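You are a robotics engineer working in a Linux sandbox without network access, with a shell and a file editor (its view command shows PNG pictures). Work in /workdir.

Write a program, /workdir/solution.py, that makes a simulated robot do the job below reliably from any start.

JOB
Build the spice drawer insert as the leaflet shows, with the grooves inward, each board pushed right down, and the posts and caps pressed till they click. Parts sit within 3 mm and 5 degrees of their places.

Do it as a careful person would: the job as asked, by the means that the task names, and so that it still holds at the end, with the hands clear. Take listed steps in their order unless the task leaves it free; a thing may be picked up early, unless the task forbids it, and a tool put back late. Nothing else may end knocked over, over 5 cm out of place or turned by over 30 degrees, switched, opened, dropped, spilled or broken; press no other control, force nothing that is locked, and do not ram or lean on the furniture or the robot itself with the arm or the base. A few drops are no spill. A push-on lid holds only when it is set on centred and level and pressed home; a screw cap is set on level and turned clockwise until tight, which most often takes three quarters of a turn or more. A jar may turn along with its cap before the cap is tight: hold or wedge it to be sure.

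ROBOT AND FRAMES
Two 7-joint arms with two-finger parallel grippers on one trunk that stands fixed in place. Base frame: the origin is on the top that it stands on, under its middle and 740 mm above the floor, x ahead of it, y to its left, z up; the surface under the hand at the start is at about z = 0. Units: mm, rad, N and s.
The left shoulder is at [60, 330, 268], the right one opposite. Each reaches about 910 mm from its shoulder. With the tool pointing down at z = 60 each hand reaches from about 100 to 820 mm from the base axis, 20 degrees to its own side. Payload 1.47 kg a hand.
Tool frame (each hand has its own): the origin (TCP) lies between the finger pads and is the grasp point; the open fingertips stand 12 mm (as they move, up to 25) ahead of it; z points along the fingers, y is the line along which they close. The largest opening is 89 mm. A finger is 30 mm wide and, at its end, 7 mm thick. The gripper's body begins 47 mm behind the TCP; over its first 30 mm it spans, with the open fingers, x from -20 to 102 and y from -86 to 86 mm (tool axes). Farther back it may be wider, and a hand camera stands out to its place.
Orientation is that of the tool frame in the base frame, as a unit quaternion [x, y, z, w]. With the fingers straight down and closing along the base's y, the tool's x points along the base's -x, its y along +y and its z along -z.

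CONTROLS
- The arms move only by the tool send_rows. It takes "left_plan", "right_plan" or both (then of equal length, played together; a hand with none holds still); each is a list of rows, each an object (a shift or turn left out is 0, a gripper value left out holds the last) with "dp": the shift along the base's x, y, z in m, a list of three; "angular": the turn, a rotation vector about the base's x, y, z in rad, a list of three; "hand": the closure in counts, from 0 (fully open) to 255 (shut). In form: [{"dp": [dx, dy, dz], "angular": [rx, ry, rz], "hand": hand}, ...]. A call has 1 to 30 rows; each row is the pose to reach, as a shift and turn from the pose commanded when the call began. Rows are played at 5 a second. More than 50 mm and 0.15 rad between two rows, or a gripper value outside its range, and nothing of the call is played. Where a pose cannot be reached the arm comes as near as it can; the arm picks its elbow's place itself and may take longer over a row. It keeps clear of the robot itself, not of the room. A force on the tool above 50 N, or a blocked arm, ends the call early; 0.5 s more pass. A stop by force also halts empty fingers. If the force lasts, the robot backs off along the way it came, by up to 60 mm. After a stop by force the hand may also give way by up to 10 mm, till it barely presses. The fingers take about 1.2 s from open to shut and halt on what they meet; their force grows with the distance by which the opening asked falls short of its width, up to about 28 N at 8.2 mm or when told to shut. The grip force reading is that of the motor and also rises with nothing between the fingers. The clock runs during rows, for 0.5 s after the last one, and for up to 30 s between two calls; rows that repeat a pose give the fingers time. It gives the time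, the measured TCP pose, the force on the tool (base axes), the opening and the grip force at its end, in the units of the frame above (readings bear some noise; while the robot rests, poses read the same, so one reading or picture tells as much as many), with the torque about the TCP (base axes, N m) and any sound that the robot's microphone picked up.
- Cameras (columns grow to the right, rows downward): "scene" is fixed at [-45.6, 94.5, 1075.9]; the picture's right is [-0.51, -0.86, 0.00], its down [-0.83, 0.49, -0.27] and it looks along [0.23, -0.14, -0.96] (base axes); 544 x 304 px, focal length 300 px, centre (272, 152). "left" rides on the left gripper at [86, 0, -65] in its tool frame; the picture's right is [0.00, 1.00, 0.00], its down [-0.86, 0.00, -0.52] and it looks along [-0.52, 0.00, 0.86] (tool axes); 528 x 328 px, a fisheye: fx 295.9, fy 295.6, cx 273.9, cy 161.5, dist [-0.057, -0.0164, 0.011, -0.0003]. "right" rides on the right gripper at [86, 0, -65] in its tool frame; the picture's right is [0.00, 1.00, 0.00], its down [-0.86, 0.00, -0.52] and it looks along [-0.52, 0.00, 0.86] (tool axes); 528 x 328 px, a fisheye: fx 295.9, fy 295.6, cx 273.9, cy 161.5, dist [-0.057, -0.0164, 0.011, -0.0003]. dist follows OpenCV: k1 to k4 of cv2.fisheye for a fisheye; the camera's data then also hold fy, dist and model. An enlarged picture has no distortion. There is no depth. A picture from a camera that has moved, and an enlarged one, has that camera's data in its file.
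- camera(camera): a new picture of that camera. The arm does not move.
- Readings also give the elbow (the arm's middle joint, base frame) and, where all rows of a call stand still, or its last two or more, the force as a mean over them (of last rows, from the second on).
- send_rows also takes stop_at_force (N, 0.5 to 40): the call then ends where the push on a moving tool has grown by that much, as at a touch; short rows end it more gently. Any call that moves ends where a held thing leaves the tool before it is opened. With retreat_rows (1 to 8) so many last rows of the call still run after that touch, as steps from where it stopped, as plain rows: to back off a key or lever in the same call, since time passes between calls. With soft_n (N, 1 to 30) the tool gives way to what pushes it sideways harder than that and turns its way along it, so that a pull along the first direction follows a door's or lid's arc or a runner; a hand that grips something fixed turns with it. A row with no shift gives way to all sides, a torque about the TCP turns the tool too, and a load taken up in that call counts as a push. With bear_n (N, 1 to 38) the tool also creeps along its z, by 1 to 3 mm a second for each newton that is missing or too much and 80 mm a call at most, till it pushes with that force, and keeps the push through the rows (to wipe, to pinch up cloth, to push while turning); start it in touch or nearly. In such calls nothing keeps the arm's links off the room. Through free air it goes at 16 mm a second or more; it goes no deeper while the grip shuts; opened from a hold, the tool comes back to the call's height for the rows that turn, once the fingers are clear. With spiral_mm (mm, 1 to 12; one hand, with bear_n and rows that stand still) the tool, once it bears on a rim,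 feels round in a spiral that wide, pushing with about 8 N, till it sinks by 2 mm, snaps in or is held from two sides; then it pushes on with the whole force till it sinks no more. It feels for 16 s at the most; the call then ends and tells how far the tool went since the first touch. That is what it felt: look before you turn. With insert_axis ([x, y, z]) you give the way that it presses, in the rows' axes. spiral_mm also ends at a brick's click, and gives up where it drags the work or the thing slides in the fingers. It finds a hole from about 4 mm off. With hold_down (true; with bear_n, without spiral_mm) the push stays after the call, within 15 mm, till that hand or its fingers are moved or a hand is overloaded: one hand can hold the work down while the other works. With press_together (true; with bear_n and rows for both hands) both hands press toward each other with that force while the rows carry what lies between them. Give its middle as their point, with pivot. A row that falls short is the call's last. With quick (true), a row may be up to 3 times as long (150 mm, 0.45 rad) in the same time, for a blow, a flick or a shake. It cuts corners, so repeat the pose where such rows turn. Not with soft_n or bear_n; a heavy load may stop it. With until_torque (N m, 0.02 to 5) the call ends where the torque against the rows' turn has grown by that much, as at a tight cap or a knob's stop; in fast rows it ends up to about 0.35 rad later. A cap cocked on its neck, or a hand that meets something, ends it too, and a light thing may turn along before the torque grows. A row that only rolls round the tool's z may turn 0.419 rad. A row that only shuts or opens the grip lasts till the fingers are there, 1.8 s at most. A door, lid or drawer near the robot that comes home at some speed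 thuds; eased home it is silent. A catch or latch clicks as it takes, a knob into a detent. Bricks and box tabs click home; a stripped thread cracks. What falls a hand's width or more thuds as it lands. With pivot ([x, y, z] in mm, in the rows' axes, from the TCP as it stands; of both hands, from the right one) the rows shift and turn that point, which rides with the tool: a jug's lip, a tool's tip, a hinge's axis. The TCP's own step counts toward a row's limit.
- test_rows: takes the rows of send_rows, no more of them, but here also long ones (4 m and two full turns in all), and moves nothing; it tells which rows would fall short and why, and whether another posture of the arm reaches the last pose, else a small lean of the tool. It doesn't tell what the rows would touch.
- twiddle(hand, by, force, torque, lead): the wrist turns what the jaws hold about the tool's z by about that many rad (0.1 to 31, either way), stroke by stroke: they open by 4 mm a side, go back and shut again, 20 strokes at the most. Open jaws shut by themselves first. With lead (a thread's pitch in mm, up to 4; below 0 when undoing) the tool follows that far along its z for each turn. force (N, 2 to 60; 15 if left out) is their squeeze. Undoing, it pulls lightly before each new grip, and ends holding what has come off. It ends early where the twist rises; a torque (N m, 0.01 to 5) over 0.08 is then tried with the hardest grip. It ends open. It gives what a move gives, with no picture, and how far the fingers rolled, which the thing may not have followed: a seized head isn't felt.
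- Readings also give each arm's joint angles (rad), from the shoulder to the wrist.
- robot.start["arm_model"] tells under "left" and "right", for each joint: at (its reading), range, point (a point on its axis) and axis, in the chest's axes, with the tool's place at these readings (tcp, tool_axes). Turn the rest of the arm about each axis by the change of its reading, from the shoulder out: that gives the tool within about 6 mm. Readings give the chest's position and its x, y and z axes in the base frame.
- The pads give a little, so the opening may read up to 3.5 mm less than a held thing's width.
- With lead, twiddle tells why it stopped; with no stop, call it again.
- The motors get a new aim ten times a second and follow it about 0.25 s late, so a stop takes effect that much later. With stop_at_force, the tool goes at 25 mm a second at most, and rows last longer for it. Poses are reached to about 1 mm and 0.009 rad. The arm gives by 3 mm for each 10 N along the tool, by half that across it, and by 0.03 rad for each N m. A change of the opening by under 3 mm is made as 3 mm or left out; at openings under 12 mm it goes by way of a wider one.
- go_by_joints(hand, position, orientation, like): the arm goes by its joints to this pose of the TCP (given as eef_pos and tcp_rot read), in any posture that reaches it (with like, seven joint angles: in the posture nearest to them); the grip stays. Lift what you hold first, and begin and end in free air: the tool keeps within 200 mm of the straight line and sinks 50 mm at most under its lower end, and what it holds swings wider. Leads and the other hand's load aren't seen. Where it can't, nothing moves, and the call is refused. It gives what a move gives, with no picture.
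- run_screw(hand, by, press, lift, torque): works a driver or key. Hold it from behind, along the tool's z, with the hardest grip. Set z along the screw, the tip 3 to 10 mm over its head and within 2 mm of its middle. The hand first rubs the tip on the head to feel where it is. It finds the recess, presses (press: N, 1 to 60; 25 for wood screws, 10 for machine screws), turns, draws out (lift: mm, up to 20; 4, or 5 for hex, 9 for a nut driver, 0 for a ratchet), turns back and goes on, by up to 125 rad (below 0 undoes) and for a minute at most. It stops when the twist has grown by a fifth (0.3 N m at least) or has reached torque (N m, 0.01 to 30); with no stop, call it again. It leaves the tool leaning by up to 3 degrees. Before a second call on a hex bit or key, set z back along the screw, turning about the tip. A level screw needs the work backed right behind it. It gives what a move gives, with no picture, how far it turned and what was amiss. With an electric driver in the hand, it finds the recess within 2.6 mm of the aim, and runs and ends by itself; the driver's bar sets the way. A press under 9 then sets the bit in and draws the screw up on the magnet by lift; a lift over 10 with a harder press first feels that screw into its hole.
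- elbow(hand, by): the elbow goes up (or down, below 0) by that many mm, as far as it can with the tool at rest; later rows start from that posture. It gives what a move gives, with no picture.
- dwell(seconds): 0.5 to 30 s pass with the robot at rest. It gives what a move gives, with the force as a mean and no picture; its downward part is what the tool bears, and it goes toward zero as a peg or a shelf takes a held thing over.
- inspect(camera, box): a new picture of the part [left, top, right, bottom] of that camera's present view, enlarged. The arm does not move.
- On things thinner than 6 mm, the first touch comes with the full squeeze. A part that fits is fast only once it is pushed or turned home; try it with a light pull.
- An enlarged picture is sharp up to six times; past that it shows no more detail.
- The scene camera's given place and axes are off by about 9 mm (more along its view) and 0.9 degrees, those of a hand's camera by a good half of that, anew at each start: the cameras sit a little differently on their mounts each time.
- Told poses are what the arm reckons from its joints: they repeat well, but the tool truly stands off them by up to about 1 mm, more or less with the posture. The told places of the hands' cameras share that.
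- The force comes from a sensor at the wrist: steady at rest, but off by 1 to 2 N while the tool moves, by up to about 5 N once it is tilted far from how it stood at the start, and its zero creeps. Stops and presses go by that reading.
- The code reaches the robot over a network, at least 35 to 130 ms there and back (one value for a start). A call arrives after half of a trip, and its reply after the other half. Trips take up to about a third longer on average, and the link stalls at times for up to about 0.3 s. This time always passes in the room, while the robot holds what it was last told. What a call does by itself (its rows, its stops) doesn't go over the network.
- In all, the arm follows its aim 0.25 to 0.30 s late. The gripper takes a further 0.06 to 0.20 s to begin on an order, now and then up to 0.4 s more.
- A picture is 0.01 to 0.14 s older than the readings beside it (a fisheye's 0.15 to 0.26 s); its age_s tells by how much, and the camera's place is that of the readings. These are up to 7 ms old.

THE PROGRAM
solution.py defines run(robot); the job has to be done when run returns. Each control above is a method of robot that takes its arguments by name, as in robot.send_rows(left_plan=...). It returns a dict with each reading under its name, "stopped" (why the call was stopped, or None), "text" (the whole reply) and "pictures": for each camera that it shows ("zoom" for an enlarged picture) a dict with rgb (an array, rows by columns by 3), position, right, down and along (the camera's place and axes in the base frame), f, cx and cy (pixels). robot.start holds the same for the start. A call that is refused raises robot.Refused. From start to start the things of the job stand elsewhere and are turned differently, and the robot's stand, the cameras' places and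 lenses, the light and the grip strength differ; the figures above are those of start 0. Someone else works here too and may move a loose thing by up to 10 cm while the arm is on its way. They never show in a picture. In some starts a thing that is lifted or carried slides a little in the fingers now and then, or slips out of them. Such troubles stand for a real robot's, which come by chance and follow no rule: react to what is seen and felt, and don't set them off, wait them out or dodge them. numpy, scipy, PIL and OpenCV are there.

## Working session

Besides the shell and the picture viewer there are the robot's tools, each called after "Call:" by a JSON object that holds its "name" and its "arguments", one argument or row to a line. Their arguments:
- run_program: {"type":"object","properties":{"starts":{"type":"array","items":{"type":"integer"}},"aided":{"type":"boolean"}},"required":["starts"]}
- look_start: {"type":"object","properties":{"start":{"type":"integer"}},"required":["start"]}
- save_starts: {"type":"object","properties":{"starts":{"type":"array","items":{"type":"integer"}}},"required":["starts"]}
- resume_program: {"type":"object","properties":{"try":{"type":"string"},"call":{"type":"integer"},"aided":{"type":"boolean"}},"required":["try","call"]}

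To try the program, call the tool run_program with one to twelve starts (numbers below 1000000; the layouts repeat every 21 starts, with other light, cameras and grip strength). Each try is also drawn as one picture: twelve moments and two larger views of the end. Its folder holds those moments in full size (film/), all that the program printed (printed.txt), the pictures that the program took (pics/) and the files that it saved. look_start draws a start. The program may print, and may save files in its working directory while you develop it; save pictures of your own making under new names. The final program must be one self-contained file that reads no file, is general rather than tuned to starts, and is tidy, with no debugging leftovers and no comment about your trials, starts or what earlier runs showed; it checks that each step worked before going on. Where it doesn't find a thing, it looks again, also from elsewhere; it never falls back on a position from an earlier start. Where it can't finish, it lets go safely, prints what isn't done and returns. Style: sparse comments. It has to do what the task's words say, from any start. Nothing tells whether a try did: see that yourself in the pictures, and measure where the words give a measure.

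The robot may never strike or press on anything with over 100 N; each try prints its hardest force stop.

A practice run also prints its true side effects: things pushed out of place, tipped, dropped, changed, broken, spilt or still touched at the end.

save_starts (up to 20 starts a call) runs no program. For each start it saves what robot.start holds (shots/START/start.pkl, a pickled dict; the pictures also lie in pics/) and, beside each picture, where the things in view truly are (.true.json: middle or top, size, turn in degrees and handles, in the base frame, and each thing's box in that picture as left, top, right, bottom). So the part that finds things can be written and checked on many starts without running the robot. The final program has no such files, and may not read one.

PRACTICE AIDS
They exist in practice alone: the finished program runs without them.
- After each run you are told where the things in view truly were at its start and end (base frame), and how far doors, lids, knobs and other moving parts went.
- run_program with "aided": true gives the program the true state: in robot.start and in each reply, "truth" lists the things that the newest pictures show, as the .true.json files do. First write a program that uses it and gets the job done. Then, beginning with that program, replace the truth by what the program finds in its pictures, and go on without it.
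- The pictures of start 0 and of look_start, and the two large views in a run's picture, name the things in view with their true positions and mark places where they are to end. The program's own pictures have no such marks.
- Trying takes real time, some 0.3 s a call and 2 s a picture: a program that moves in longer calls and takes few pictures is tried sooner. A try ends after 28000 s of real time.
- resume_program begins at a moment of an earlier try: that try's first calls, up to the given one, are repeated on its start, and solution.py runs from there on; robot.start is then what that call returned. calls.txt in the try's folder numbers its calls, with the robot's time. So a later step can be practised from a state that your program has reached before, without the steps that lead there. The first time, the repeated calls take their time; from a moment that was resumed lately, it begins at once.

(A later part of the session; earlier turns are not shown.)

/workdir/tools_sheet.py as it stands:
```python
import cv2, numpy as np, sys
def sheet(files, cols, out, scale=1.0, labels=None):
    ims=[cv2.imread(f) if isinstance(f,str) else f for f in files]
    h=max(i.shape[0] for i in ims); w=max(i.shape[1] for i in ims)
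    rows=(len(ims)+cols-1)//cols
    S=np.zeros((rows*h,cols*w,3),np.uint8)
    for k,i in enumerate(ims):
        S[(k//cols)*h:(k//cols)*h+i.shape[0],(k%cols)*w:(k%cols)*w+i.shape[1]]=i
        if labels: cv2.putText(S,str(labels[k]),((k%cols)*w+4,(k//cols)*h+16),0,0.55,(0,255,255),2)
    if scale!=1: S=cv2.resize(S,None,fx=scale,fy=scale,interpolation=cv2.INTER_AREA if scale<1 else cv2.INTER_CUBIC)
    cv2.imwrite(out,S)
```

```bash
cd /workdir; sed -e 's/hand would fall short//; s/no clear posture reaches the last pose from here/NOPOSTURE/; s/the arm would meet//; s/rad about the base axes//' runs/006_start0/printed.txt | cut -c1-230 | head -56
```

```text
{'stopped': None, 'text': "right : row 2, 3 (row 2:  the robot's body; short by 90.0 mm and 0.0 rad; NOPOSTURE)", 'right hand would fall short': "row 2, 3 (row 2: the arm would meet the robot's body; short by 90.0 mm and 0.0 rad; 
R 100 0 right : row 2, 3 (row 2:  the robot's body; short by 90.0 mm and 0.0 rad; NOPOSTURE)
R 100 -45 right : row 2, 3 (row 2:  the robot's body; short by 28.0 mm and 0.0 rad; NOPOSTURE)
R 100 -90 right : row 2, 3 (row 2:  the robot's body; short by 57.0 mm and 0.0 rad; NOPOSTURE)
R 100 -135 right : row 2, 3 (row 2:  the robot's body; short by 29.0 mm and 0.0 rad; NOPOSTURE)
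R 100 -179 right : row 2, 3 (row 2:  the robot's body; short by 34.0 mm and 0.0 rad; NOPOSTURE; it does with the tool turned by [-0.384, 0.367, 0.0] )
R 100 45 right : row 2, 3 (row 2:  the robot's body; short by 20.0 mm and 0.0 rad; NOPOSTURE)
R 100 90 right : row 1, 2, 3 (row 1: joint 2, 7 at its end (1 is at the shoulder); short by 18.0 mm and 0.192 rad; NOPOSTURE)
R 130 0 right : row 2, 3 (row 2:  the robot's body; short by 50.0 mm and 0.0 rad; NOPOSTURE; it does with the tool turned by [-0.367, 0.367, 0.0] )
R 130 -45 right : row 3 (row 3: joint 2, 4 at its end (1 is at the shoulder); short by 45.0 mm and 0.0 rad; NOPOSTURE; it does with the tool turned by [-0.367, 0.367, 0.0] )
R 130 -90 right : row 2, 3 (row 2:  the robot's body; short by 29.0 mm and 0.0 rad; NOPOSTURE)
R 130 -135 right : row 3 (row 3: joint 2, 4 at its end (1 is at the shoulder); short by 45.0 mm and 0.0 rad; another posture of the arm reaches the last pose)
R 130 -179 right : row 3 (row 3: joint 2, 4 at its end (1 is at the shoulder); short by 46.0 mm and 0.0 rad; another posture of the arm reaches the last pose)
R 130 45 right : row 3 (row 3: joint 2, 4 at its end (1 is at the shoulder); short by 45.0 mm and 0.0 rad; NOPOSTURE; it does with the tool turned by [-0.192, 0.192, 0.0] )
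R 130 90 right : row 1, 2, 3 (row 1: joint 2, 7 at its end (1 is at the shoulder); short by 18.0 mm and 0.192 rad; NOPOSTURE)
R 160 0 right : row 2, 3 (row 2:  the robot's body; short by 14.0 mm and 0.0 rad; NOPOSTURE; it does with the tool turned by [-0.192, 0.192, 0.0] )
R 160 -45 every row is in reach
R 160 -90 every row is in reach
R 160 -135 every row is in reach
R 160 -179 every row is in reach
R 160 45 every row is in reach
R 160 90 right : row 1, 2, 3 (row 1: joint 2, 7 at its end (1 is at the shoulder); short by 18.0 mm and 0.192 rad; another posture of the arm reaches the last pose)
R 190 0 every row is in reach
R 190 -45 every row is in reach
R 190 -90 every row is in reach
R 190 -135 every row is in reach
R 190 -179 every row is in reach
R 190 45 every row is in reach
R 190 90 right : row 1, 2, 3 (row 1: joint 2, 7 at its end (1 is at the shoulder); short by 18.0 mm and 0.192 rad; another posture of the arm reaches the last pose)
R 220 0 every row is in reach
R 220 -45 every row is in reach
R 220 -90 every row is in reach
R 220 -135 every row is in reach
R 220 -179 every row is in reach
R 220 45 every row is in reach
R 220 90 right : row 1, 2, 3 (row 1: joint 2, 7 at its end (1 is at the shoulder); short by 18.0 mm and 0.192 rad; another posture of the arm reaches the last pose)
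9.109091520309448
[0.922, -1.337, -0.888, 2.115, -0.972, 1.986, -3.032]
L 82 0 left : row 2, 3 (row 2:  the other arm; short by 73.0 mm and 0.0 rad; NOPOSTURE)
L 82 -45 left : row 2, 3 (row 2:  the other arm; short by 80.0 mm and 0.0 rad; NOPOSTURE)
L 82 -90 left : row 2, 3 (row 2:  the other arm; short by 65.0 mm and 0.0 rad; NOPOSTURE)
L 82 45 left : row 2, 3 (row 2:  the other arm; short by 119.0 mm and 0.0 rad; NOPOSTURE)
L 82 90 left : row 2, 3 (row 2:  the other arm; short by 65.0 mm and 0.0 rad; NOPOSTURE)
L 82 135 left : row 2, 3 (row 2:  the other arm; short by 80.0 mm and 0.0 rad; NOPOSTURE)
L 82 179 left : row 2, 3 (row 2:  the other arm; short by 58.0 mm and 0.0 rad; NOPOSTURE)
L 100 0 left : row 2, 3 (row 2:  the other arm; short by 65.0 mm and 0.0 rad; NOPOSTURE)
L 100 -45 left : row 2, 3 (row 2:  the other arm; short by 60.0 mm and 0.0 rad; NOPOSTURE)
L 100 -90 left : row 2, 3 (row 2:  the other arm; short by 56.0 mm and 0.0 rad; NOPOSTURE)
L 100 45 left : row 2, 3 (row 2:  the other arm; short by 106.0 mm and 0.0 rad; NOPOSTURE)
L 100 90 left : row 2, 3 (row 2:  the other arm; short by 56.0 mm and 0.0 rad; NOPOSTURE)
L 100 135 left : row 2, 3 (row 2:  the other arm; short by 60.0 mm and 0.0 rad; NOPOSTURE)
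L 100 179 left : row 2, 3 (row 2:  the other arm; short by 44.0 mm and 0.0 rad; NOPOSTURE; it does with the tool turned by [-0.367, 0.384, 0.0] )
L 130 0 left : row 2, 3 (row 2:  the other arm; short by 49.0 mm and 0.0 rad; NOPOSTURE; it does with the tool turned by [-0.367, 0.367, 0.0] )
L 130 -45 left : row 3 (row 3:  the robot's body; short by 35.0 mm and 0.0 rad; NOPOSTURE; it does with the tool turned by [-0.367, 0.367, 0.0] )
L 130 -90 left : row 2, 3 (row 2:  the other arm; short by 35.0 mm and 0.0 rad; NOPOSTURE)
L 130 45 left : row 3 (row 3:  the robot's body; short by 38.0 mm and 0.0 rad; NOPOSTURE; it does with the tool turned by [0.0, 0.262, 0.0] )
```

```bash
cd /workdir; cat > exp/lib1.py <<'E'
import numpy as np, cv2, pickle, time
from scipy.spatial.transform import Rotation as Rot
np.set_printoptions(precision=2, suppress=True, linewidth=200)
DOWN=np.diag([-1.,1,-1])
def rz(a): return Rot.from_euler('z',a,degrees=True).as_matrix()
def ry(a): return Rot.from_euler('y',a,degrees=True).as_matrix()
def rx(a): return Rot.from_euler('x',a,degrees=True).as_matrix()
def project(pic,P):
    R=np.array([pic['right'],pic['down'],pic['along']]); q=(np.asarray(P,float)-pic['position'])@R.T
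    if pic.get('model')=='fisheye':
        r=np.hypot(q[...,0],q[...,1]); th=np.arctan2(r,q[...,2]); k=pic['dist']; t2=th*th
        d=th*(1+t2*(k[0]+t2*(k[1]+t2*(k[2]+t2*k[3]))))/np.maximum(r,1e-9)
        return np.stack([pic['f']*q[...,0]*d+pic['cx'],pic['fy']*q[...,1]*d+pic['cy']],-1)
    z=np.maximum(q[...,2],1e-3)
    return np.stack([pic['f']*q[...,0]/z+pic['cx'],pic['f']*q[...,1]/z+pic['cy']],-1)
class Bot:
    def __init__(s,robot):
        s.r=robot; s.last=robot.start
    def pose(s,h): return np.array(s.last[h+'_eef_pos'],float), Rot.from_quat(s.last[h+'_tcp_rot']).as_matrix()
    def brief(s,h):
        r=s.last; ex=[l for l in r['text'].split('\n') if not l.startswith(('left_','right_','chest','t:')) and 'joints allow' not in l]
        return f"t={r['t']} p={r[h+'_eef_pos']} q={r[h+'_tcp_rot']} F={r[h+'_ft_force']} T={r[h+'_wrist_torque']} w={r[h+'_grip_width']} gf={r[h+'_grip_force']} {ex}"
    def move(s,h,p,R=None,hand=None,step=40,astep=0.13,hold=0,**kw):
        for it in range(4):
            p0,R0=s.pose(h)
            if R is None: R=R0
            d=np.array(p,float)-p0; w=Rot.from_matrix(R@R0.T).as_rotvec()
            n=max(1,int(np.ceil(max(np.linalg.norm(d)/step,np.linalg.norm(w)/astep))))
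            m=min(n,30-hold)
            rows=[{'dp':list(d*k/n/1000),'angular':list(w*k/n)} for k in list(range(1,m+1))+[m]*hold]
            if hand is not None:
                for r in rows: r['hand']=hand
            r=s.r.send_rows(**{h+'_plan':rows},**kw); s.last=r
            if r['stopped'] or 'short' in r['text']:
                print('STOP',r['stopped'],s.brief(h)); return r
            if m==n: return r
    def rel(s,h,d,n=1,hand=None,hold=0,w=(0,0,0),**kw):
        rows=[{'dp':list(np.array(d,float)*k/n/1000),'angular':list(np.array(w,float)*k/n)} for k in list(range(1,n+1))+[n]*hold]
        if hand is not None:
            for r in rows: r['hand']=hand
        s.last=s.r.send_rows(**{h+'_plan':rows},**kw); return s.last
    def grip(s,h,c): return s.rel(h,[0,0,0],hand=c)
    def snap(s,h,tag,boxes=(),pts=(),half=40):
        r=s.r.camera(camera=h); pic=r['pictures'][h]; s.keep(tag,pic,h); boxes=list(boxes)
        for P in pts:
            u,v=project(pic,P)
            if 15<u<513 and 12<v<316:
                u=np.clip(u,half,527-half); v=np.clip(v,half,327-half); boxes.append([u-half,v-half,u+half,v+half])
        for i,b in enumerate(boxes):
            r=s.r.inspect(camera=h,box=[int(x) for x in b]); s.keep(tag+'_z%d'%i,r['pictures']['zoom'],h)
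        return pic
    def keep(s,tag,pic,h):
        pickle.dump(dict(pic=pic,pose=s.pose(h) if h!='scene' else None,hand=h,read={k:v for k,v in s.last.items() if k!='pictures'}),open(tag+'.pkl','wb'))
        cv2.imwrite(tag+'.png',pic['rgb'][...,::-1])
def aim(pt,R,dist,off=0):
    cam=np.array([86,0,-65.]); a=np.radians(31.1+off); al=np.array([-np.sin(a),0,np.cos(a)])
    return np.array(pt,float)-R@(cam+dist*al)
def truth(robot,name): return [t for t in robot.start['truth'] if t['name']==name]
E
cat exp/lib1.py > solution.py; cat >> solution.py <<'E'
def run(robot):
    b=Bot(robot)
    T=truth(robot,'insert base')[0]; c=np.array([*T['centre'][:2],12.]); Rb=rz(T['yaw'])
    S=[c+Rb@[x,y,0] for x,y in ((134,94),(134,-94),(-134,-94),(-134,94))]
    b.move('left',[350,300,250],DOWN)
    h='right'
    k=0
    views=[(0,20,c,330),(-45,15,c,300),(-90,15,c,300),(-135,20,c,320),(-90,0,S[0],200),(-45,0,S[3],190),(0,0,S[3],170),(0,30,S[3],200),(0,0,S[0],170),(30,10,S[3],200),(-30,25,S[2],200),(-90,25,S[2],200)]
    for yaw,tilt,pt,dist in views:
        R=rz(yaw)@ry(tilt)@DOWN
        p=aim(pt,R,dist,-8); 
        b.move(h,p,R,hold=1)
        b.snap(h,'cal%02d'%k,pts=S,half=36); k+=1
    # servo test
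    b.move(h,[300,-180,150],DOWN)
    for tgt,R in (([310,-170,120],rz(-20)@DOWN),([330,-100,100],rz(-90)@DOWN),([330.3,-100.3,100],rz(-90.2)@DOWN)):
        for i in range(4):
            b.move(h,tgt,R); p,Q=b.pose(h); print('servo',p-tgt,1000*Rot.from_matrix(Q@R.T).as_rotvec())
        b.last=robot.dwell(seconds=1); p,Q=b.pose(h); print('dwell',p-tgt,1000*Rot.from_matrix(Q@R.T).as_rotvec())
    b.move(h,[310,-190,100],DOWN)
    for cnt in (0,60,120,160,180,200,220,235,255):
        b.grip(h,cnt); print(cnt,b.brief(h))
        b.snap(h,'fing%03d'%cnt,boxes=[[194,190,354,327]] if cnt>150 else [[100,200,200,300],[350,200,450,300]])
        b.move(h,[310,-190,48],DOWN)
        b.rel(h,[0,0,-30],n=25,stop_at_force=3); print('  touch',b.brief(h))
        b.rel(h,[0,0,-2],hold=2); print('  more',b.brief(h))
        b.move(h,[310,-190,100],DOWN)
E
```

```text
(no output)
```

Call:
{"name": "run_program", "arguments": {
  "starts": [0],
  "aided": true
}}

```text
start 0: the program ran to its end; ended at 131 s after 133 calls; force stops 0; side effects: none; picture: runs/007_start0/film.png
truly, at the start (base frame, mm): insert base middle [328.0, -197.0, 6.0], turned -93.0 degrees; long side middle [310.0, 55.0, 28.0], turned 0.0 degrees; short side middle [275.0, -380.0, 28.0], turned 0.0 degrees; long divider middle [310.0, 125.0, 25.0], turned 0.0 degrees; long side middle [310.0, 20.0, 28.0], turned 0.0 degrees; short side middle [275.0, -415.0, 28.0], turned -180.0 degrees; long divider middle [310.0, 90.0, 25.0], turned 0.0 degrees; short divider middle [275.0, -450.0, 25.0], turned 0.0 degrees; short divider middle [275.0, -485.0, 25.0], turned 0.0 degrees; short divider middle [275.0, -520.0, 25.0], turned 0.0 degrees; corner post middle [59.0, 183.0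, 11.0], turned 180.0 degrees; post cap middle [190.0, -614.0, 8.0], turned 159.0 degrees; corner post middle [190.0, 273.0, 11.0], turned -7.0 degrees; post cap middle [262.0, -566.0, 8.0], turned -88.0 degrees; corner post middle [320.0, 190.0, 39.0], turned -90.0 degrees; post cap middle [316.0, -585.0, 8.0], turned -41.0 degrees
truly, at the end (base frame, mm): insert base middle [328.0, -197.0, 6.0], turned -93.0 degrees; long side middle [310.0, 55.0, 28.0], turned 0.0 degrees; short side middle [275.0, -380.0, 28.0], turned 0.0 degrees; long divider middle [310.0, 125.0, 25.0], turned 0.0 degrees; long side middle [310.0, 20.0, 28.0], turned 0.0 degrees; short side middle [275.0, -415.0, 28.0], turned -180.0 degrees; long divider middle [310.0, 90.0, 25.0], turned 0.0 degrees; short divider middle [275.0, -450.0, 25.0], turned 0.0 degrees; short divider middle [275.0, -485.0, 25.0], turned 0.0 degrees; short divider middle [275.0, -520.0, 25.0], turned 0.0 degrees; corner post middle [59.0, 183.0, 11.0], turned 180.0 degrees; post cap middle [190.0, -614.0, 8.0], turned 159.0 degrees; corner post middle [190.0, 273.0, 11.0], turned -7.0 degrees; corner post middle [320.0, 190.0, 39.0], turned -90.0 degrees; corner post middle [504.0, 210.0, 11.0], turned 86.0 degrees; post cap middle [415.0, -616.0, 8.0], turned -129.0 degrees
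0, 0.0] F=[0.0, 0.0, 0.3] T=[0.0, -0.01, 0.0] w=26.1 gf=0.1 ["stopped in row 11 (right hand): the force on the tool changed by as much as was asked; the commanded pose now lies on the row's line, as far along as the tool got"]
  more t=99.1 p=[311.0, -189.2, 37.2] q=[0.002, 1.0, 0.0, 0.0] F=[-1.4, -0.9, 5.7] T=[0.01, 0.06, 0.0] w=26.1 gf=0.0 []
200 t=101.2 p=[309.4, -190.7, 97.5] q=[-0.003, 1.0, 0.001, 0.003] F=[0.2, 0.1, 0.1] T=[-0.02, 0.03, 0.0] w=18.8 gf=0.1 []
  touch t=105.4 p=[310.3, -189.3, 37.4] q=[0.002, 1.0, 0.0, -0.002] F=[-0.9, -0.2, 2.4] T=[-0.04, -0.04, 0.0] w=18.8 gf=0.1 ["stopped in row 11 (right hand): the force on the tool changed by as much as was asked; the commanded pose now lies on the row's line, as far along as the tool got"]
  more t=106.7 p=[310.4, -189.5, 37.2] q=[0.002, 1.0, 0.001, -0.001] F=[-1.2, 0.8, 4.7] T=[-0.01, -0.03, 0.0] w=18.8 gf=0.0 []
220 t=108.8 p=[309.9, -190.8, 98.1] q=[-0.003, 1.0, -0.002, -0.002] F=[-0.1, -0.1, 0.0] T=[0.01, -0.01, 0.0] w=11.9 gf=0.0 []
  touch t=113.1 p=[310.4, -189.6, 37.0] q=[0.002, 1.0, 0.002, 0.0] F=[-0.3, 0.0, 0.1] T=[0.0, -0.04, 0.0] w=11.9 gf=0.0 ["stopped in row 11 (right hand): the force on the tool changed by as much as was asked; the commanded pose now lies on the row's line, as far along as the tool got"]
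  more t=114.4 p=[310.3, -189.1, 36.9] q=[0.002, 1.0, 0.001, 0.001] F=[-0.3, -1.7, 5.5] T=[-0.08, 0.03, 0.0] w=11.9 gf=0.6 []
235 t=116.5 p=[308.7, -190.6, 98.6] q=[0.002, 1.0, -0.001, 0.0] F=[0.0, 0.0, 0.0] T=[-0.01, 0.0, 0.0] w=6.1 gf=0.0 []
  touch t=120.8 p=[310.9, -189.4, 37.1] q=[-0.003, 1.0, -0.001, 0.001] F=[-0.1, 0.0, 0.3] T=[0.0, -0.02, 0.0] w=6.1 gf=0.1 ["stopped in row 12 (right hand): the force on the tool changed by as much as was asked; the commanded pose now lies on the row's line, as far along as the tool got"]
  more t=122.0 p=[310.9, -189.3, 37.0] q=[-0.003, 1.0, -0.001, 0.001] F=[-1.7, -0.5, 5.8] T=[-0.02, 0.04, 0.03] w=6.1 gf=0.0 []
255 t=124.2 p=[309.3, -190.5, 97.6] q=[0.001, 1.0, 0.002, -0.002] F=[0.1, 0.1, 0.0] T=[-0.01, 0.02, 0.0] w=0.0 gf=22.9 []
  touch t=128.5 p=[311.0, -189.9, 36.3] q=[0.001, 1.0, 0.0, 0.002] F=[-0.2, -0.3, 0.4] T=[0.05, -0.03, 0.01] w=0.0 gf=22.8 ["stopped in row 12 (right hand): the force on the tool changed by as much as was asked; the commanded pose now lies on the row's line, as far along as the tool got"]
  more t=129.8 p=[311.1, -189.8, 36.1] q=[0.001, 1.0, -0.001, 0.001] F=[-1.8, -1.2, 6.0] T=[0.0, 0.09, 0.01] w=0.0 gf=21.9 []
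```

```bash
cd /workdir; sed -e 's/\["stopped in row.*//' runs/007_start0/printed.txt | cut -c1-170 | head -32; python3 -c "
from tools_sheet import *
import glob
f=sorted(glob.glob('runs/007_start0/cal??.png'))
sheet(f,4,'tmp/s1.png',scale=0.7)
f=sorted(glob.glob('runs/007_start0/cal0[04-6]_z?.png'))[:6]+['runs/007_start0/fing000_z0.png','runs/007_start0/fing000_z1.png','runs/007_start0/fing160_z0.png','runs/007_start0/fing200_z0.png','runs/007_start0/fing235_z0.png','runs/007_start0/fing255_z0.png']
sheet(f,4,'tmp/s2.png',scale=0.6)
"
```

```text
servo [ 0.5 -0.2  0.3] [-3.59  2.67 -4.91]
servo [-0.7  0.7 -0.8] [-1.62  2.32  3.31]
servo [ 0.3 -0.1  0.4] [ 5.91 -1.04 -4.91]
servo [0.2 0.  0.3] [-6.95 -4.87  3.31]
dwell [0.2 0.  0.3] [-6.95 -4.87  3.31]
servo [-0.4 -0.3  0.2] [ 0.   -2.83 -0.  ]
servo [0.1 0.4 0.3] [ 0.   -2.83  1.41]
servo [ 0.3  0.5 -0.6] [4.24 4.24 2.83]
servo [-0.3 -0.6  0.3] [ 0.   -2.83 -7.07]
dwell [-0.3 -0.6  0.3] [ 0.   -2.83 -5.66]
servo [0.5 0.3 0.2] [-0.   -2.83 -2.17]
servo [-0.6 -0.3 -0.8] [-1.4   9.9   6.32]
servo [ 0.4 -0.1  0.2] [-0.   -2.83 -3.58]
servo [0.  0.3 0.2] [ 1.41 -4.24 -3.58]
dwell [-0.4  0.3  0.2] [-0.   -2.83 -2.17]
0 t=58.8 p=[310.1, -190.3, 99.7] q=[0.001, 1.0, 0.0, 0.001] F=[0.2, 0.1, 0.3] T=[-0.01, 0.03, 0.01] w=88.7 gf=0.1 []
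  touch t=65.3 p=[310.3, -190.0, 24.3] q=[-0.004, 1.0, 0.0, -0.001] F=[0.2, -0.1, 0.5] T=[0.02, 0.04, 0.01] w=88.7 gf=0.1 
  more t=66.6 p=[310.4, -189.8, 24.2] q=[-0.003, 1.0, 0.0, 0.0] F=[-1.7, -1.0, 5.6] T=[0.04, 0.0, 0.02] w=89.3 gf=0.2 []
60 t=69.1 p=[309.9, -189.9, 97.8] q=[0.001, 1.0, -0.001, -0.002] F=[0.1, -0.1, 0.1] T=[0.01, 0.02, 0.0] w=67.9 gf=0.0 []
  touch t=74.4 p=[310.5, -190.0, 31.2] q=[0.001, 1.0, 0.0, 0.0] F=[0.1, 0.1, 0.7] T=[-0.02, 0.01, 0.0] w=67.9 gf=0.2 
  more t=75.7 p=[310.6, -189.8, 31.0] q=[0.001, 1.0, 0.0, 0.0] F=[-1.7, -0.5, 5.9] T=[-0.05, 0.04, 0.01] w=68.4 gf=0.8 []
120 t=78.2 p=[309.0, -190.7, 98.6] q=[0.001, 1.0, 0.0, 0.0] F=[0.2, 0.0, 0.1] T=[0.0, 0.03, -0.01] w=46.7 gf=0.0 []
  touch t=82.7 p=[310.5, -189.8, 35.6] q=[-0.003, 1.0, 0.001, 0.002] F=[0.1, 0.1, 0.4] T=[0.0, 0.01, 0.01] w=46.7 gf=0.1 
  more t=83.9 p=[310.5, -189.7, 35.5] q=[-0.003, 1.0, 0.0, 0.001] F=[-1.8, -0.6, 5.9] T=[-0.05, 0.11, -0.01] w=47.3 gf=0.6 []
160 t=86.2 p=[309.2, -190.8, 98.0] q=[0.002, 1.0, 0.0, -0.001] F=[0.2, 0.2, 0.3] T=[-0.02, 0.04, 0.0] w=32.8 gf=0.0 []
  touch t=90.4 p=[310.7, -189.1, 36.9] q=[0.001, 1.0, 0.0, -0.001] F=[0.1, -0.1, 0.4] T=[0.01, 0.02, 0.0] w=32.8 gf=0.1 
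  more t=91.7 p=[311.0, -188.9, 36.8] q=[0.002, 1.0, 0.0, 0.0] F=[-1.4, -0.8, 5.5] T=[0.02, 0.04, 0.0] w=32.8 gf=0.0 []
180 t=93.8 p=[309.0, -190.8, 98.2] q=[-0.003, 1.0, 0.0, 0.0] F=[0.2, 0.2, 0.2] T=[-0.03, 0.03, -0.01] w=26.1 gf=0.0 []
  touch t=97.9 p=[310.8, -189.2, 37.3] q=[0.001, 1.0, 0.0, 0.0] F=[0.0, 0.0, 0.3] T=[0.0, -0.01, 0.0] w=26.1 gf=0.1 
  more t=99.1 p=[311.0, -189.2, 37.2] q=[0.002, 1.0, 0.0, 0.0] F=[-1.4, -0.9, 5.7] T=[0.01, 0.06, 0.0] w=26.1 gf=0.0 []
200 t=101.2 p=[309.4, -190.7, 97.5] q=[-0.003, 1.0, 0.001, 0.003] F=[0.2, 0.1, 0.1] T=[-0.02, 0.03, 0.0] w=18.8 gf=0.1 []
  touch t=105.4 p=[310.3, -189.3, 37.4] q=[0.002, 1.0, 0.0, -0.002] F=[-0.9, -0.2, 2.4] T=[-0.04, -0.04, 0.0] w=18.8 gf=0.1 
```

View /workdir/tmp/s2.png

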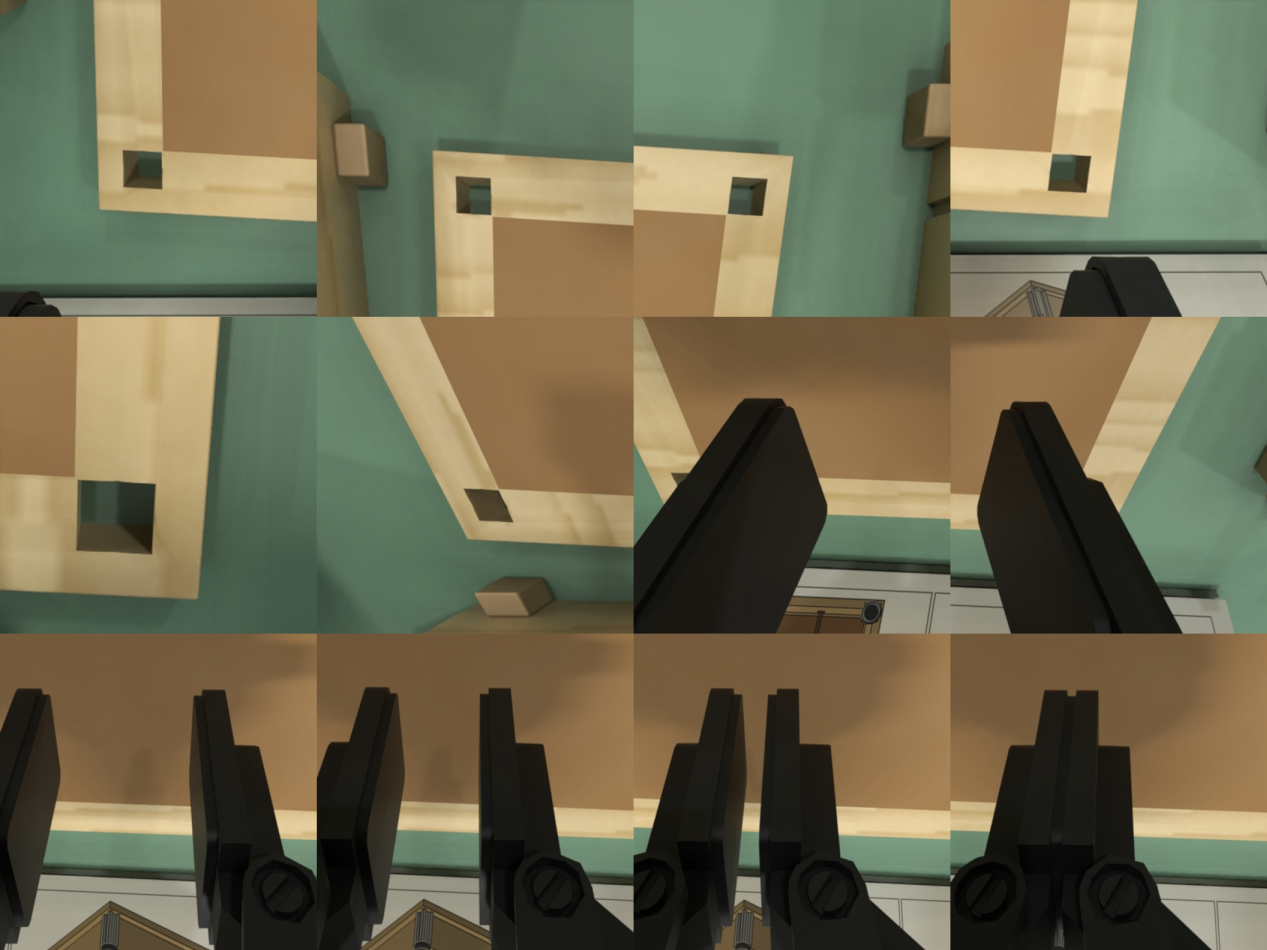

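```bash
cd /workdir; cat exp/lib1.py > solution.py; cat >> solution.py <<'E'
def run(robot):
    b=Bot(robot); h='right'
    b.move('left',[350,300,250],DOWN)
    b.move(h,[300,-150,200],rz(-90)@DOWN)
    def cam():
        p=robot.inspect(camera=h,box=[200,100,300,200])['pictures']['zoom']; return np.array(p['position']),np.array([p['right'],p['down'],p['along']]).T
    c0,C0=cam(); p0,_=b.pose(h)
    st={'d':np.zeros(3),'w':np.zeros(3)}
    def step(tag,d=(0,0,0),w=(0,0,0),**kw):
        b.rel(h,d,w=np.array(w)/1000,**kw); st['d']+=d; st['w']+=w
        c,C=cam(); p,_=b.pose(h)
        print(tag,'cmd',st['d'],st['w'],'err',p-p0-st['d'],1000*Rot.from_matrix(C@C0.T).as_rotvec()-st['w'],(1000*np.array(b.last['right_joint angles'])).astype(int))
    for i in range(4): step('zero')
    for i in range(2): step('zero5',hold=5)
    for i in range(6): step('z-1',(0,0,-1))
    for i in range(5): step('z-5',(0,0,-5))
    for i in range(7): step('x+',(0.2,0,0))
    for i in range(5): step('x-',(-0.2,0,0))
    for i in range(7): step('yaw+',w=(0,0,1))
    for i in range(5): step('yaw-',w=(0,0,-1))
    for i in range(4):
        step('up',(0,0,20),n=4); step('dn',(0,0,-20),n=4)
    for i in range(4): step('slow',(0,0,-10),n=10)
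E
```

```text
(no output)
```

Call:
{"name": "run_program", "arguments": {
  "starts": [0],
  "aided": true
}}

```text
start 0: the program ran to its end; ended at 71 s after 109 calls; force stops 0; side effects: none; picture: runs/008_start0/film.png
truly, at the start (base frame, mm): insert base middle [328.0, -197.0, 6.0], turned -93.0 degrees; long side middle [310.0, 55.0, 28.0], turned 0.0 degrees; short side middle [275.0, -380.0, 28.0], turned 0.0 degrees; long divider middle [310.0, 125.0, 25.0], turned 0.0 degrees; long side middle [310.0, 20.0, 28.0], turned 0.0 degrees; short side middle [275.0, -415.0, 28.0], turned -180.0 degrees; long divider middle [310.0, 90.0, 25.0], turned 0.0 degrees; short divider middle [275.0, -450.0, 25.0], turned 0.0 degrees; short divider middle [275.0, -485.0, 25.0], turned 0.0 degrees; short divider middle [275.0, -520.0, 25.0], turned 0.0 degrees; corner post middle [59.0, 183.0, 11.0], turned 180.0 degrees; post cap middle [190.0, -614.0, 8.0], turned 159.0 degrees; corner post middle [190.0, 273.0, 11.0], turned -7.0 degrees; post cap middle [262.0, -566.0, 8.0], turned -88.0 degrees; corner post middle [320.0, 190.0, 39.0], turned -90.0 degrees; post cap middle [316.0, -585.0, 8.0], turned -41.0 degrees
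truly, at the end (base frame, mm): insert base middle [328.0, -197.0, 6.0], turned -93.0 degrees; long side middle [310.0, 55.0, 28.0], turned 0.0 degrees; short side middle [275.0, -380.0, 28.0], turned 0.0 degrees; long divider middle [310.0, 125.0, 25.0], turned 0.0 degrees; long side middle [310.0, 20.0, 28.0], turned 0.0 degrees; short side middle [275.0, -415.0, 28.0], turned -180.0 degrees; long divider middle [310.0, 90.0, 25.0], turned 0.0 degrees; short divider middle [275.0, -450.0, 25.0], turned 0.0 degrees; short divider middle [275.0, -485.0, 25.0], turned 0.0 degrees; short divider middle [275.0, -520.0, 25.0], turned 0.0 degrees; corner post middle [59.0, 183.0, 11.0], turned 180.0 degrees; post cap middle [190.0, -614.0, 8.0], turned 159.0 degrees; corner post middle [190.0, 273.0, 11.0], turned -7.0 degrees; post cap middle [262.0, -566.0, 8.0], turned -88.0 degrees; corner post middle [320.0, 190.0, 39.0], turned -90.0 degrees; corner post middle [504.0, 210.0, 11.0], turned 86.0 degrees
-1.39] [ 995 -557 -346 2702 -216  977 -752]
yaw+ cmd [  0.4   0.  -31. ] [0. 0. 4.] err [ 0.7 -0.1 -0.4] [-0.28  0.4  -2.39] [ 995 -557 -346 2702 -216  977 -752]
yaw+ cmd [  0.4   0.  -31. ] [0. 0. 5.] err [ 0.7 -0.1 -0.4] [-0.19  0.32 -3.48] [ 995 -557 -346 2702 -216  977 -752]
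yaw+ cmd [  0.4   0.  -31. ] [0. 0. 6.] err [-0.5  0.5 -0.6] [-0.43  0.24  4.53] [ 998 -559 -346 2702 -216  979 -757]
yaw+ cmd [  0.4   0.  -31. ] [0. 0. 7.] err [-0.4  0.5 -0.6] [-0.32  0.26  3.08] [ 998 -559 -346 2702 -216  979 -757]
yaw- cmd [  0.4   0.  -31. ] [0. 0. 6.] err [-0.4  0.5 -0.6] [-0.32  0.26  4.08] [ 998 -559 -346 2702 -216  979 -757]
yaw- cmd [  0.4   0.  -31. ] [0. 0. 5.] err [-0.4  0.5 -0.6] [-0.32  0.22  5.11] [ 998 -559 -346 2702 -216  979 -757]
yaw- cmd [  0.4   0.  -31. ] [0. 0. 4.] err [-0.4  0.5 -0.6] [-0.37  0.31  6.08] [ 998 -559 -346 2702 -216  979 -757]
yaw- cmd [  0.4   0.  -31. ] [0. 0. 3.] err [-0.4  0.5 -0.5] [-0.   -0.08 -2.17] [ 995 -557 -344 2702 -215  977 -749]
yaw- cmd [  0.4   0.  -31. ] [0. 0. 2.] err [-0.4  0.5 -0.6] [-0.14 -0.04 -0.66] [ 995 -557 -344 2702 -215  977 -749]
up cmd [  0.4   0.  -11. ] [0. 0. 2.] err [-0.1  0.1 -0.2] [-0.14  0.17 -0.66] [ 993 -588 -330 2662 -208 1049 -750]
dn cmd [  0.4   0.  -31. ] [0. 0. 2.] err [-0.  -0.1  0.2] [-0.81  0.52 -0.7 ] [1012 -560 -361 2700 -227  983 -742]
up cmd [  0.4   0.  -11. ] [0. 0. 2.] err [-0.1  0.7 -0.5] [-0.14 -0.34 -0.31] [1010 -590 -346 2662 -218 1051 -742]
dn cmd [  0.4   0.  -31. ] [0. 0. 2.] err [ 0.2  0.4 -0.4] [-0.58  0.55 -0.66] [1008 -557 -356 2700 -223  979 -744]
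up cmd [  0.4   0.  -11. ] [0. 0. 2.] err [-0.   0.5  0.3] [-0.14 -0.21 -0.32] [1004 -590 -340 2660 -213 1051 -744]
dn cmd [  0.4   0.  -31. ] [0. 0. 2.] err [-0.   0.4 -0.1] [-0.36  0.13 -0.59] [1002 -557 -351 2700 -220  979 -747]
up cmd [  0.4   0.  -11. ] [0. 0. 2.] err [-0.4  0.5 -0.3] [ 0.36  0.06 -0.52] [1000 -588 -335 2662 -209 1049 -747]
dn cmd [  0.4   0.  -31. ] [0. 0. 2.] err [0.4 0.6 0. ] [-0.36  0.2  -0.55] [ 997 -555 -346 2700 -215  977 -749]
slow cmd [  0.4   0.  -41. ] [0. 0. 2.] err [ 0.1  0.4 -0.7] [-0.64  0.35 -0.44] [ 995 -536 -351 2719 -218  941 -750]
slow cmd [  0.4   0.  -51. ] [0. 0. 2.] err [-0.2  0.1 -0.4] [-0.36  0.23 -0.5 ] [ 993 -518 -356 2738 -220  904 -752]
slow cmd [  0.4   0.  -61. ] [0. 0. 2.] err [0.1 0.4 0. ] [-0.58  0.41 -0.55] [ 993 -494 -363 2752 -222  866 -756]
slow cmd [  0.4   0.  -71. ] [0. 0. 2.] err [ 0.3  0.2 -0.4] [-0.64  0.19 -0.43] [ 993 -469 -368 2768 -222  824 -757]
```

```bash
cd /workdir; cat $(ls -d runs/*/ | tail -1)printed.txt | tr -s ' '
```

```text
zero cmd [0. 0. 0.] [0. 0. 0.] err [ 0.1 0. -0.1] [-0.22 0.22 1.34] [1002 -606 -330 2639 -208 1089 -747]
zero cmd [0. 0. 0.] [0. 0. 0.] err [ 0.1 0. -0.1] [-0.22 0.18 1.41] [1002 -606 -330 2639 -208 1089 -747]
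zero cmd [0. 0. 0.] [0. 0. 0.] err [ 0.1 0. -0.1] [-0.22 0.18 1.41] [1002 -606 -330 2639 -208 1089 -747]
zero cmd [0. 0. 0.] [0. 0. 0.] err [ 0.1 0. -0.1] [-0.22 0.18 1.41] [1002 -606 -330 2639 -208 1089 -747]
zero5 cmd [0. 0. 0.] [0. 0. 0.] err [ 0.1 0. -0.1] [-0.22 0.18 1.41] [1002 -606 -330 2639 -208 1089 -747]
zero5 cmd [0. 0. 0.] [0. 0. 0.] err [ 0.1 0. -0.1] [-0.22 0.18 1.41] [1002 -606 -330 2639 -208 1089 -747]
z-1 cmd [ 0. 0. -1.] [0. 0. 0.] err [ 0.3 0.1 -0.1] [-0.58 0.43 1.28] [1002 -604 -330 2641 -208 1086 -747]
z-1 cmd [ 0. 0. -2.] [0. 0. 0.] err [ 0.1 -0.2 -0.2] [-0.5 0.13 1.36] [1002 -602 -330 2642 -208 1082 -747]
z-1 cmd [ 0. 0. -3.] [0. 0. 0.] err [-0.1 -0.2 -0.4] [-0.28 0.21 1.67] [1002 -600 -332 2646 -209 1079 -747]
z-1 cmd [ 0. 0. -4.] [0. 0. 0.] err [ 0. 0. -0.2] [-0.39 0.14 1.57] [1000 -600 -332 2648 -209 1075 -747]
z-1 cmd [ 0. 0. -5.] [0. 0. 0.] err [ 0. -0.2 -0.6] [-0.14 -0.04 1.34] [1000 -599 -332 2651 -209 1070 -747]
z-1 cmd [ 0. 0. -6.] [0. 0. 0.] err [ 0.3 -0.1 -0.4] [-0.22 0.35 1.56] [1000 -597 -332 2653 -209 1066 -747]
z-5 cmd [ 0. 0. -11.] [0. 0. 0.] err [ 0.4 0. -0.7] [-0.72 0.81 1.29] [1000 -588 -335 2663 -211 1049 -747]
z-5 cmd [ 0. 0. -16.] [0. 0. 0.] err [ 0.5 0.1 -0.2] [0.09 0.05 1.27] [ 998 -583 -337 2672 -213 1033 -747]
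z-5 cmd [ 0. 0. -21.] [0. 0. 0.] err [ 0.3 0.3 -0.8] [-1.17 1.01 1.66] [ 998 -572 -340 2683 -213 1014 -749]
z-5 cmd [ 0. 0. -26.] [0. 0. 0.] err [ 0.3 0.5 -0.3] [-0.58 0.26 1.26] [ 997 -565 -342 2691 -215 997 -749]
z-5 cmd [ 0. 0. -31.] [0. 0. 0.] err [ 0.1 0.4 -0.1] [-0.36 0.2 1.5 ] [ 997 -559 -346 2702 -216 979 -749]
x+ cmd [ 0.2 0. -31. ] [0. 0. 0.] err [-0.2 0.4 -0.2] [-0.22 0.19 1.62] [ 997 -559 -344 2702 -216 979 -749]
x+ cmd [ 0.4 0. -31. ] [0. 0. 0.] err [-0.4 0.4 -0.2] [-0.36 0.19 1.62] [ 997 -559 -344 2702 -216 979 -749]
x+ cmd [ 0.6 0. -31. ] [0. 0. 0.] err [ 0.5 -0.3 -0.3] [-0. -0.08 1.42] [ 995 -557 -347 2700 -216 977 -752]
x+ cmd [ 0.8 0. -31. ] [0. 0. 0.] err [ 0.2 -0.2 -0.4] [-0.14 -0.03 1.61] [ 995 -557 -347 2700 -216 977 -752]
x+ cmd [ 1. 0. -31.] [0. 0. 0.] err [ 0. -0.2 -0.4] [-0. -0.06 1.51] [ 995 -557 -347 2700 -216 977 -752]
x+ cmd [ 1.2 0. -31. ] [0. 0. 0.] err [-0.2 -0.2 -0.3] [-0.5 0.03 1.18] [ 995 -557 -347 2700 -216 977 -752]
x+ cmd [ 1.4 0. -31. ] [0. 0. 0.] err [-0. 0.8 -0.3] [-0.5 -0.06 1.41] [ 997 -552 -347 2698 -215 977 -752]
x- cmd [ 1.2 0. -31. ] [0. 0. 0.] err [ 0.2 0.8 -0.3] [-0.41 -0.06 1.41] [ 997 -552 -347 2698 -215 977 -752]
x- cmd [ 1. 0. -31.] [0. 0. 0.] err [ 0.4 0.8 -0.3] [-0.41 -0.11 1.41] [ 997 -552 -347 2698 -215 977 -752]
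x- cmd [ 0.8 0. -31. ] [0. 0. 0.] err [ 0.6 0.8 -0.3] [-0.36 -0.13 1.42] [ 997 -552 -347 2698 -215 977 -752]
x- cmd [ 0.6 0. -31. ] [0. 0. 0.] err [ 0.5 -0.2 -0.4] [-0.28 0.32 1.52] [ 995 -557 -346 2702 -216 977 -752]
x- cmd [ 0.4 0. -31. ] [0. 0. 0.] err [ 0.7 -0.1 -0.4] [-0.28 0.4 1.56] [ 995 -557 -346 2702 -216 977 -752]
yaw+ cmd [ 0.4 0. -31. ] [0. 0. 1.] err [ 0.7 -0.1 -0.4] [-0.28 0.32 0.52] [ 995 -557 -346 2702 -216 977 -752]
yaw+ cmd [ 0.4 0. -31. ] [0. 0. 2.] err [ 0.7 -0.1 -0.4] [-0.19 0.32 -0.48] [ 995 -557 -346 2702 -216 977 -752]
yaw+ cmd [ 0.4 0. -31. ] [0. 0. 3.] err [ 0.7 -0.1 -0.4] [-0.28 0.35 -1.39] [ 995 -557 -346 2702 -216 977 -752]
yaw+ cmd [ 0.4 0. -31. ] [0. 0. 4.] err [ 0.7 -0.1 -0.4] [-0.28 0.4 -2.39] [ 995 -557 -346 2702 -216 977 -752]
yaw+ cmd [ 0.4 0. -31. ] [0. 0. 5.] err [ 0.7 -0.1 -0.4] [-0.19 0.32 -3.48] [ 995 -557 -346 2702 -216 977 -752]
yaw+ cmd [ 0.4 0. -31. ] [0. 0. 6.] err [-0.5 0.5 -0.6] [-0.43 0.24 4.53] [ 998 -559 -346 2702 -216 979 -757]
yaw+ cmd [ 0.4 0. -31. ] [0. 0. 7.] err [-0.4 0.5 -0.6] [-0.32 0.26 3.08] [ 998 -559 -346 2702 -216 979 -757]
yaw- cmd [ 0.4 0. -31. ] [0. 0. 6.] err [-0.4 0.5 -0.6] [-0.32 0.26 4.08] [ 998 -559 -346 2702 -216 979 -757]
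yaw- cmd [ 0.4 0. -31. ] [0. 0. 5.] err [-0.4 0.5 -0.6] [-0.32 0.22 5.11] [ 998 -559 -346 2702 -216 979 -757]
yaw- cmd [ 0.4 0. -31. ] [0. 0. 4.] err [-0.4 0.5 -0.6] [-0.37 0.31 6.08] [ 998 -559 -346 2702 -216 979 -757]
yaw- cmd [ 0.4 0. -31. ] [0. 0. 3.] err [-0.4 0.5 -0.5] [-0. -0.08 -2.17] [ 995 -557 -344 2702 -215 977 -749]
yaw- cmd [ 0.4 0. -31. ] [0. 0. 2.] err [-0.4 0.5 -0.6] [-0.14 -0.04 -0.66] [ 995 -557 -344 2702 -215 977 -749]
up cmd [ 0.4 0. -11. ] [0. 0. 2.] err [-0.1 0.1 -0.2] [-0.14 0.17 -0.66] [ 993 -588 -330 2662 -208 1049 -750]
dn cmd [ 0.4 0. -31. ] [0. 0. 2.] err [-0. -0.1 0.2] [-0.81 0.52 -0.7 ] [1012 -560 -361 2700 -227 983 -742]
up cmd [ 0.4 0. -11. ] [0. 0. 2.] err [-0.1 0.7 -0.5] [-0.14 -0.34 -0.31] [1010 -590 -346 2662 -218 1051 -742]
dn cmd [ 0.4 0. -31. ] [0. 0. 2.] err [ 0.2 0.4 -0.4] [-0.58 0.55 -0.66] [1008 -557 -356 2700 -223 979 -744]
up cmd [ 0.4 0. -11. ] [0. 0. 2.] err [-0. 0.5 0.3] [-0.14 -0.21 -0.32] [1004 -590 -340 2660 -213 1051 -744]
dn cmd [ 0.4 0. -31. ] [0. 0. 2.] err [-0. 0.4 -0.1] [-0.36 0.13 -0.59] [1002 -557 -351 2700 -220 979 -747]
up cmd [ 0.4 0. -11. ] [0. 0. 2.] err [-0.4 0.5 -0.3] [ 0.36 0.06 -0.52] [1000 -588 -335 2662 -209 1049 -747]
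dn cmd [ 0.4 0. -31. ] [0. 0. 2.] err [0.4 0.6 0. ] [-0.36 0.2 -0.55] [ 997 -555 -346 2700 -215 977 -749]
slow cmd [ 0.4 0. -41. ] [0. 0. 2.] err [ 0.1 0.4 -0.7] [-0.64 0.35 -0.44] [ 995 -536 -351 2719 -218 941 -750]
slow cmd [ 0.4 0. -51. ] [0. 0. 2.] err [-0.2 0.1 -0.4] [-0.36 0.23 -0.5 ] [ 993 -518 -356 2738 -220 904 -752]
slow cmd [ 0.4 0. -61. ] [0. 0. 2.] err [0.1 0.4 0. ] [-0.58 0.41 -0.55] [ 993 -494 -363 2752 -222 866 -756]
slow cmd [ 0.4 0. -71. ] [0. 0. 2.] err [ 0.3 0.2 -0.4] [-0.64 0.19 -0.43] [ 993 -469 -368 2768 -222 824 -757]
```

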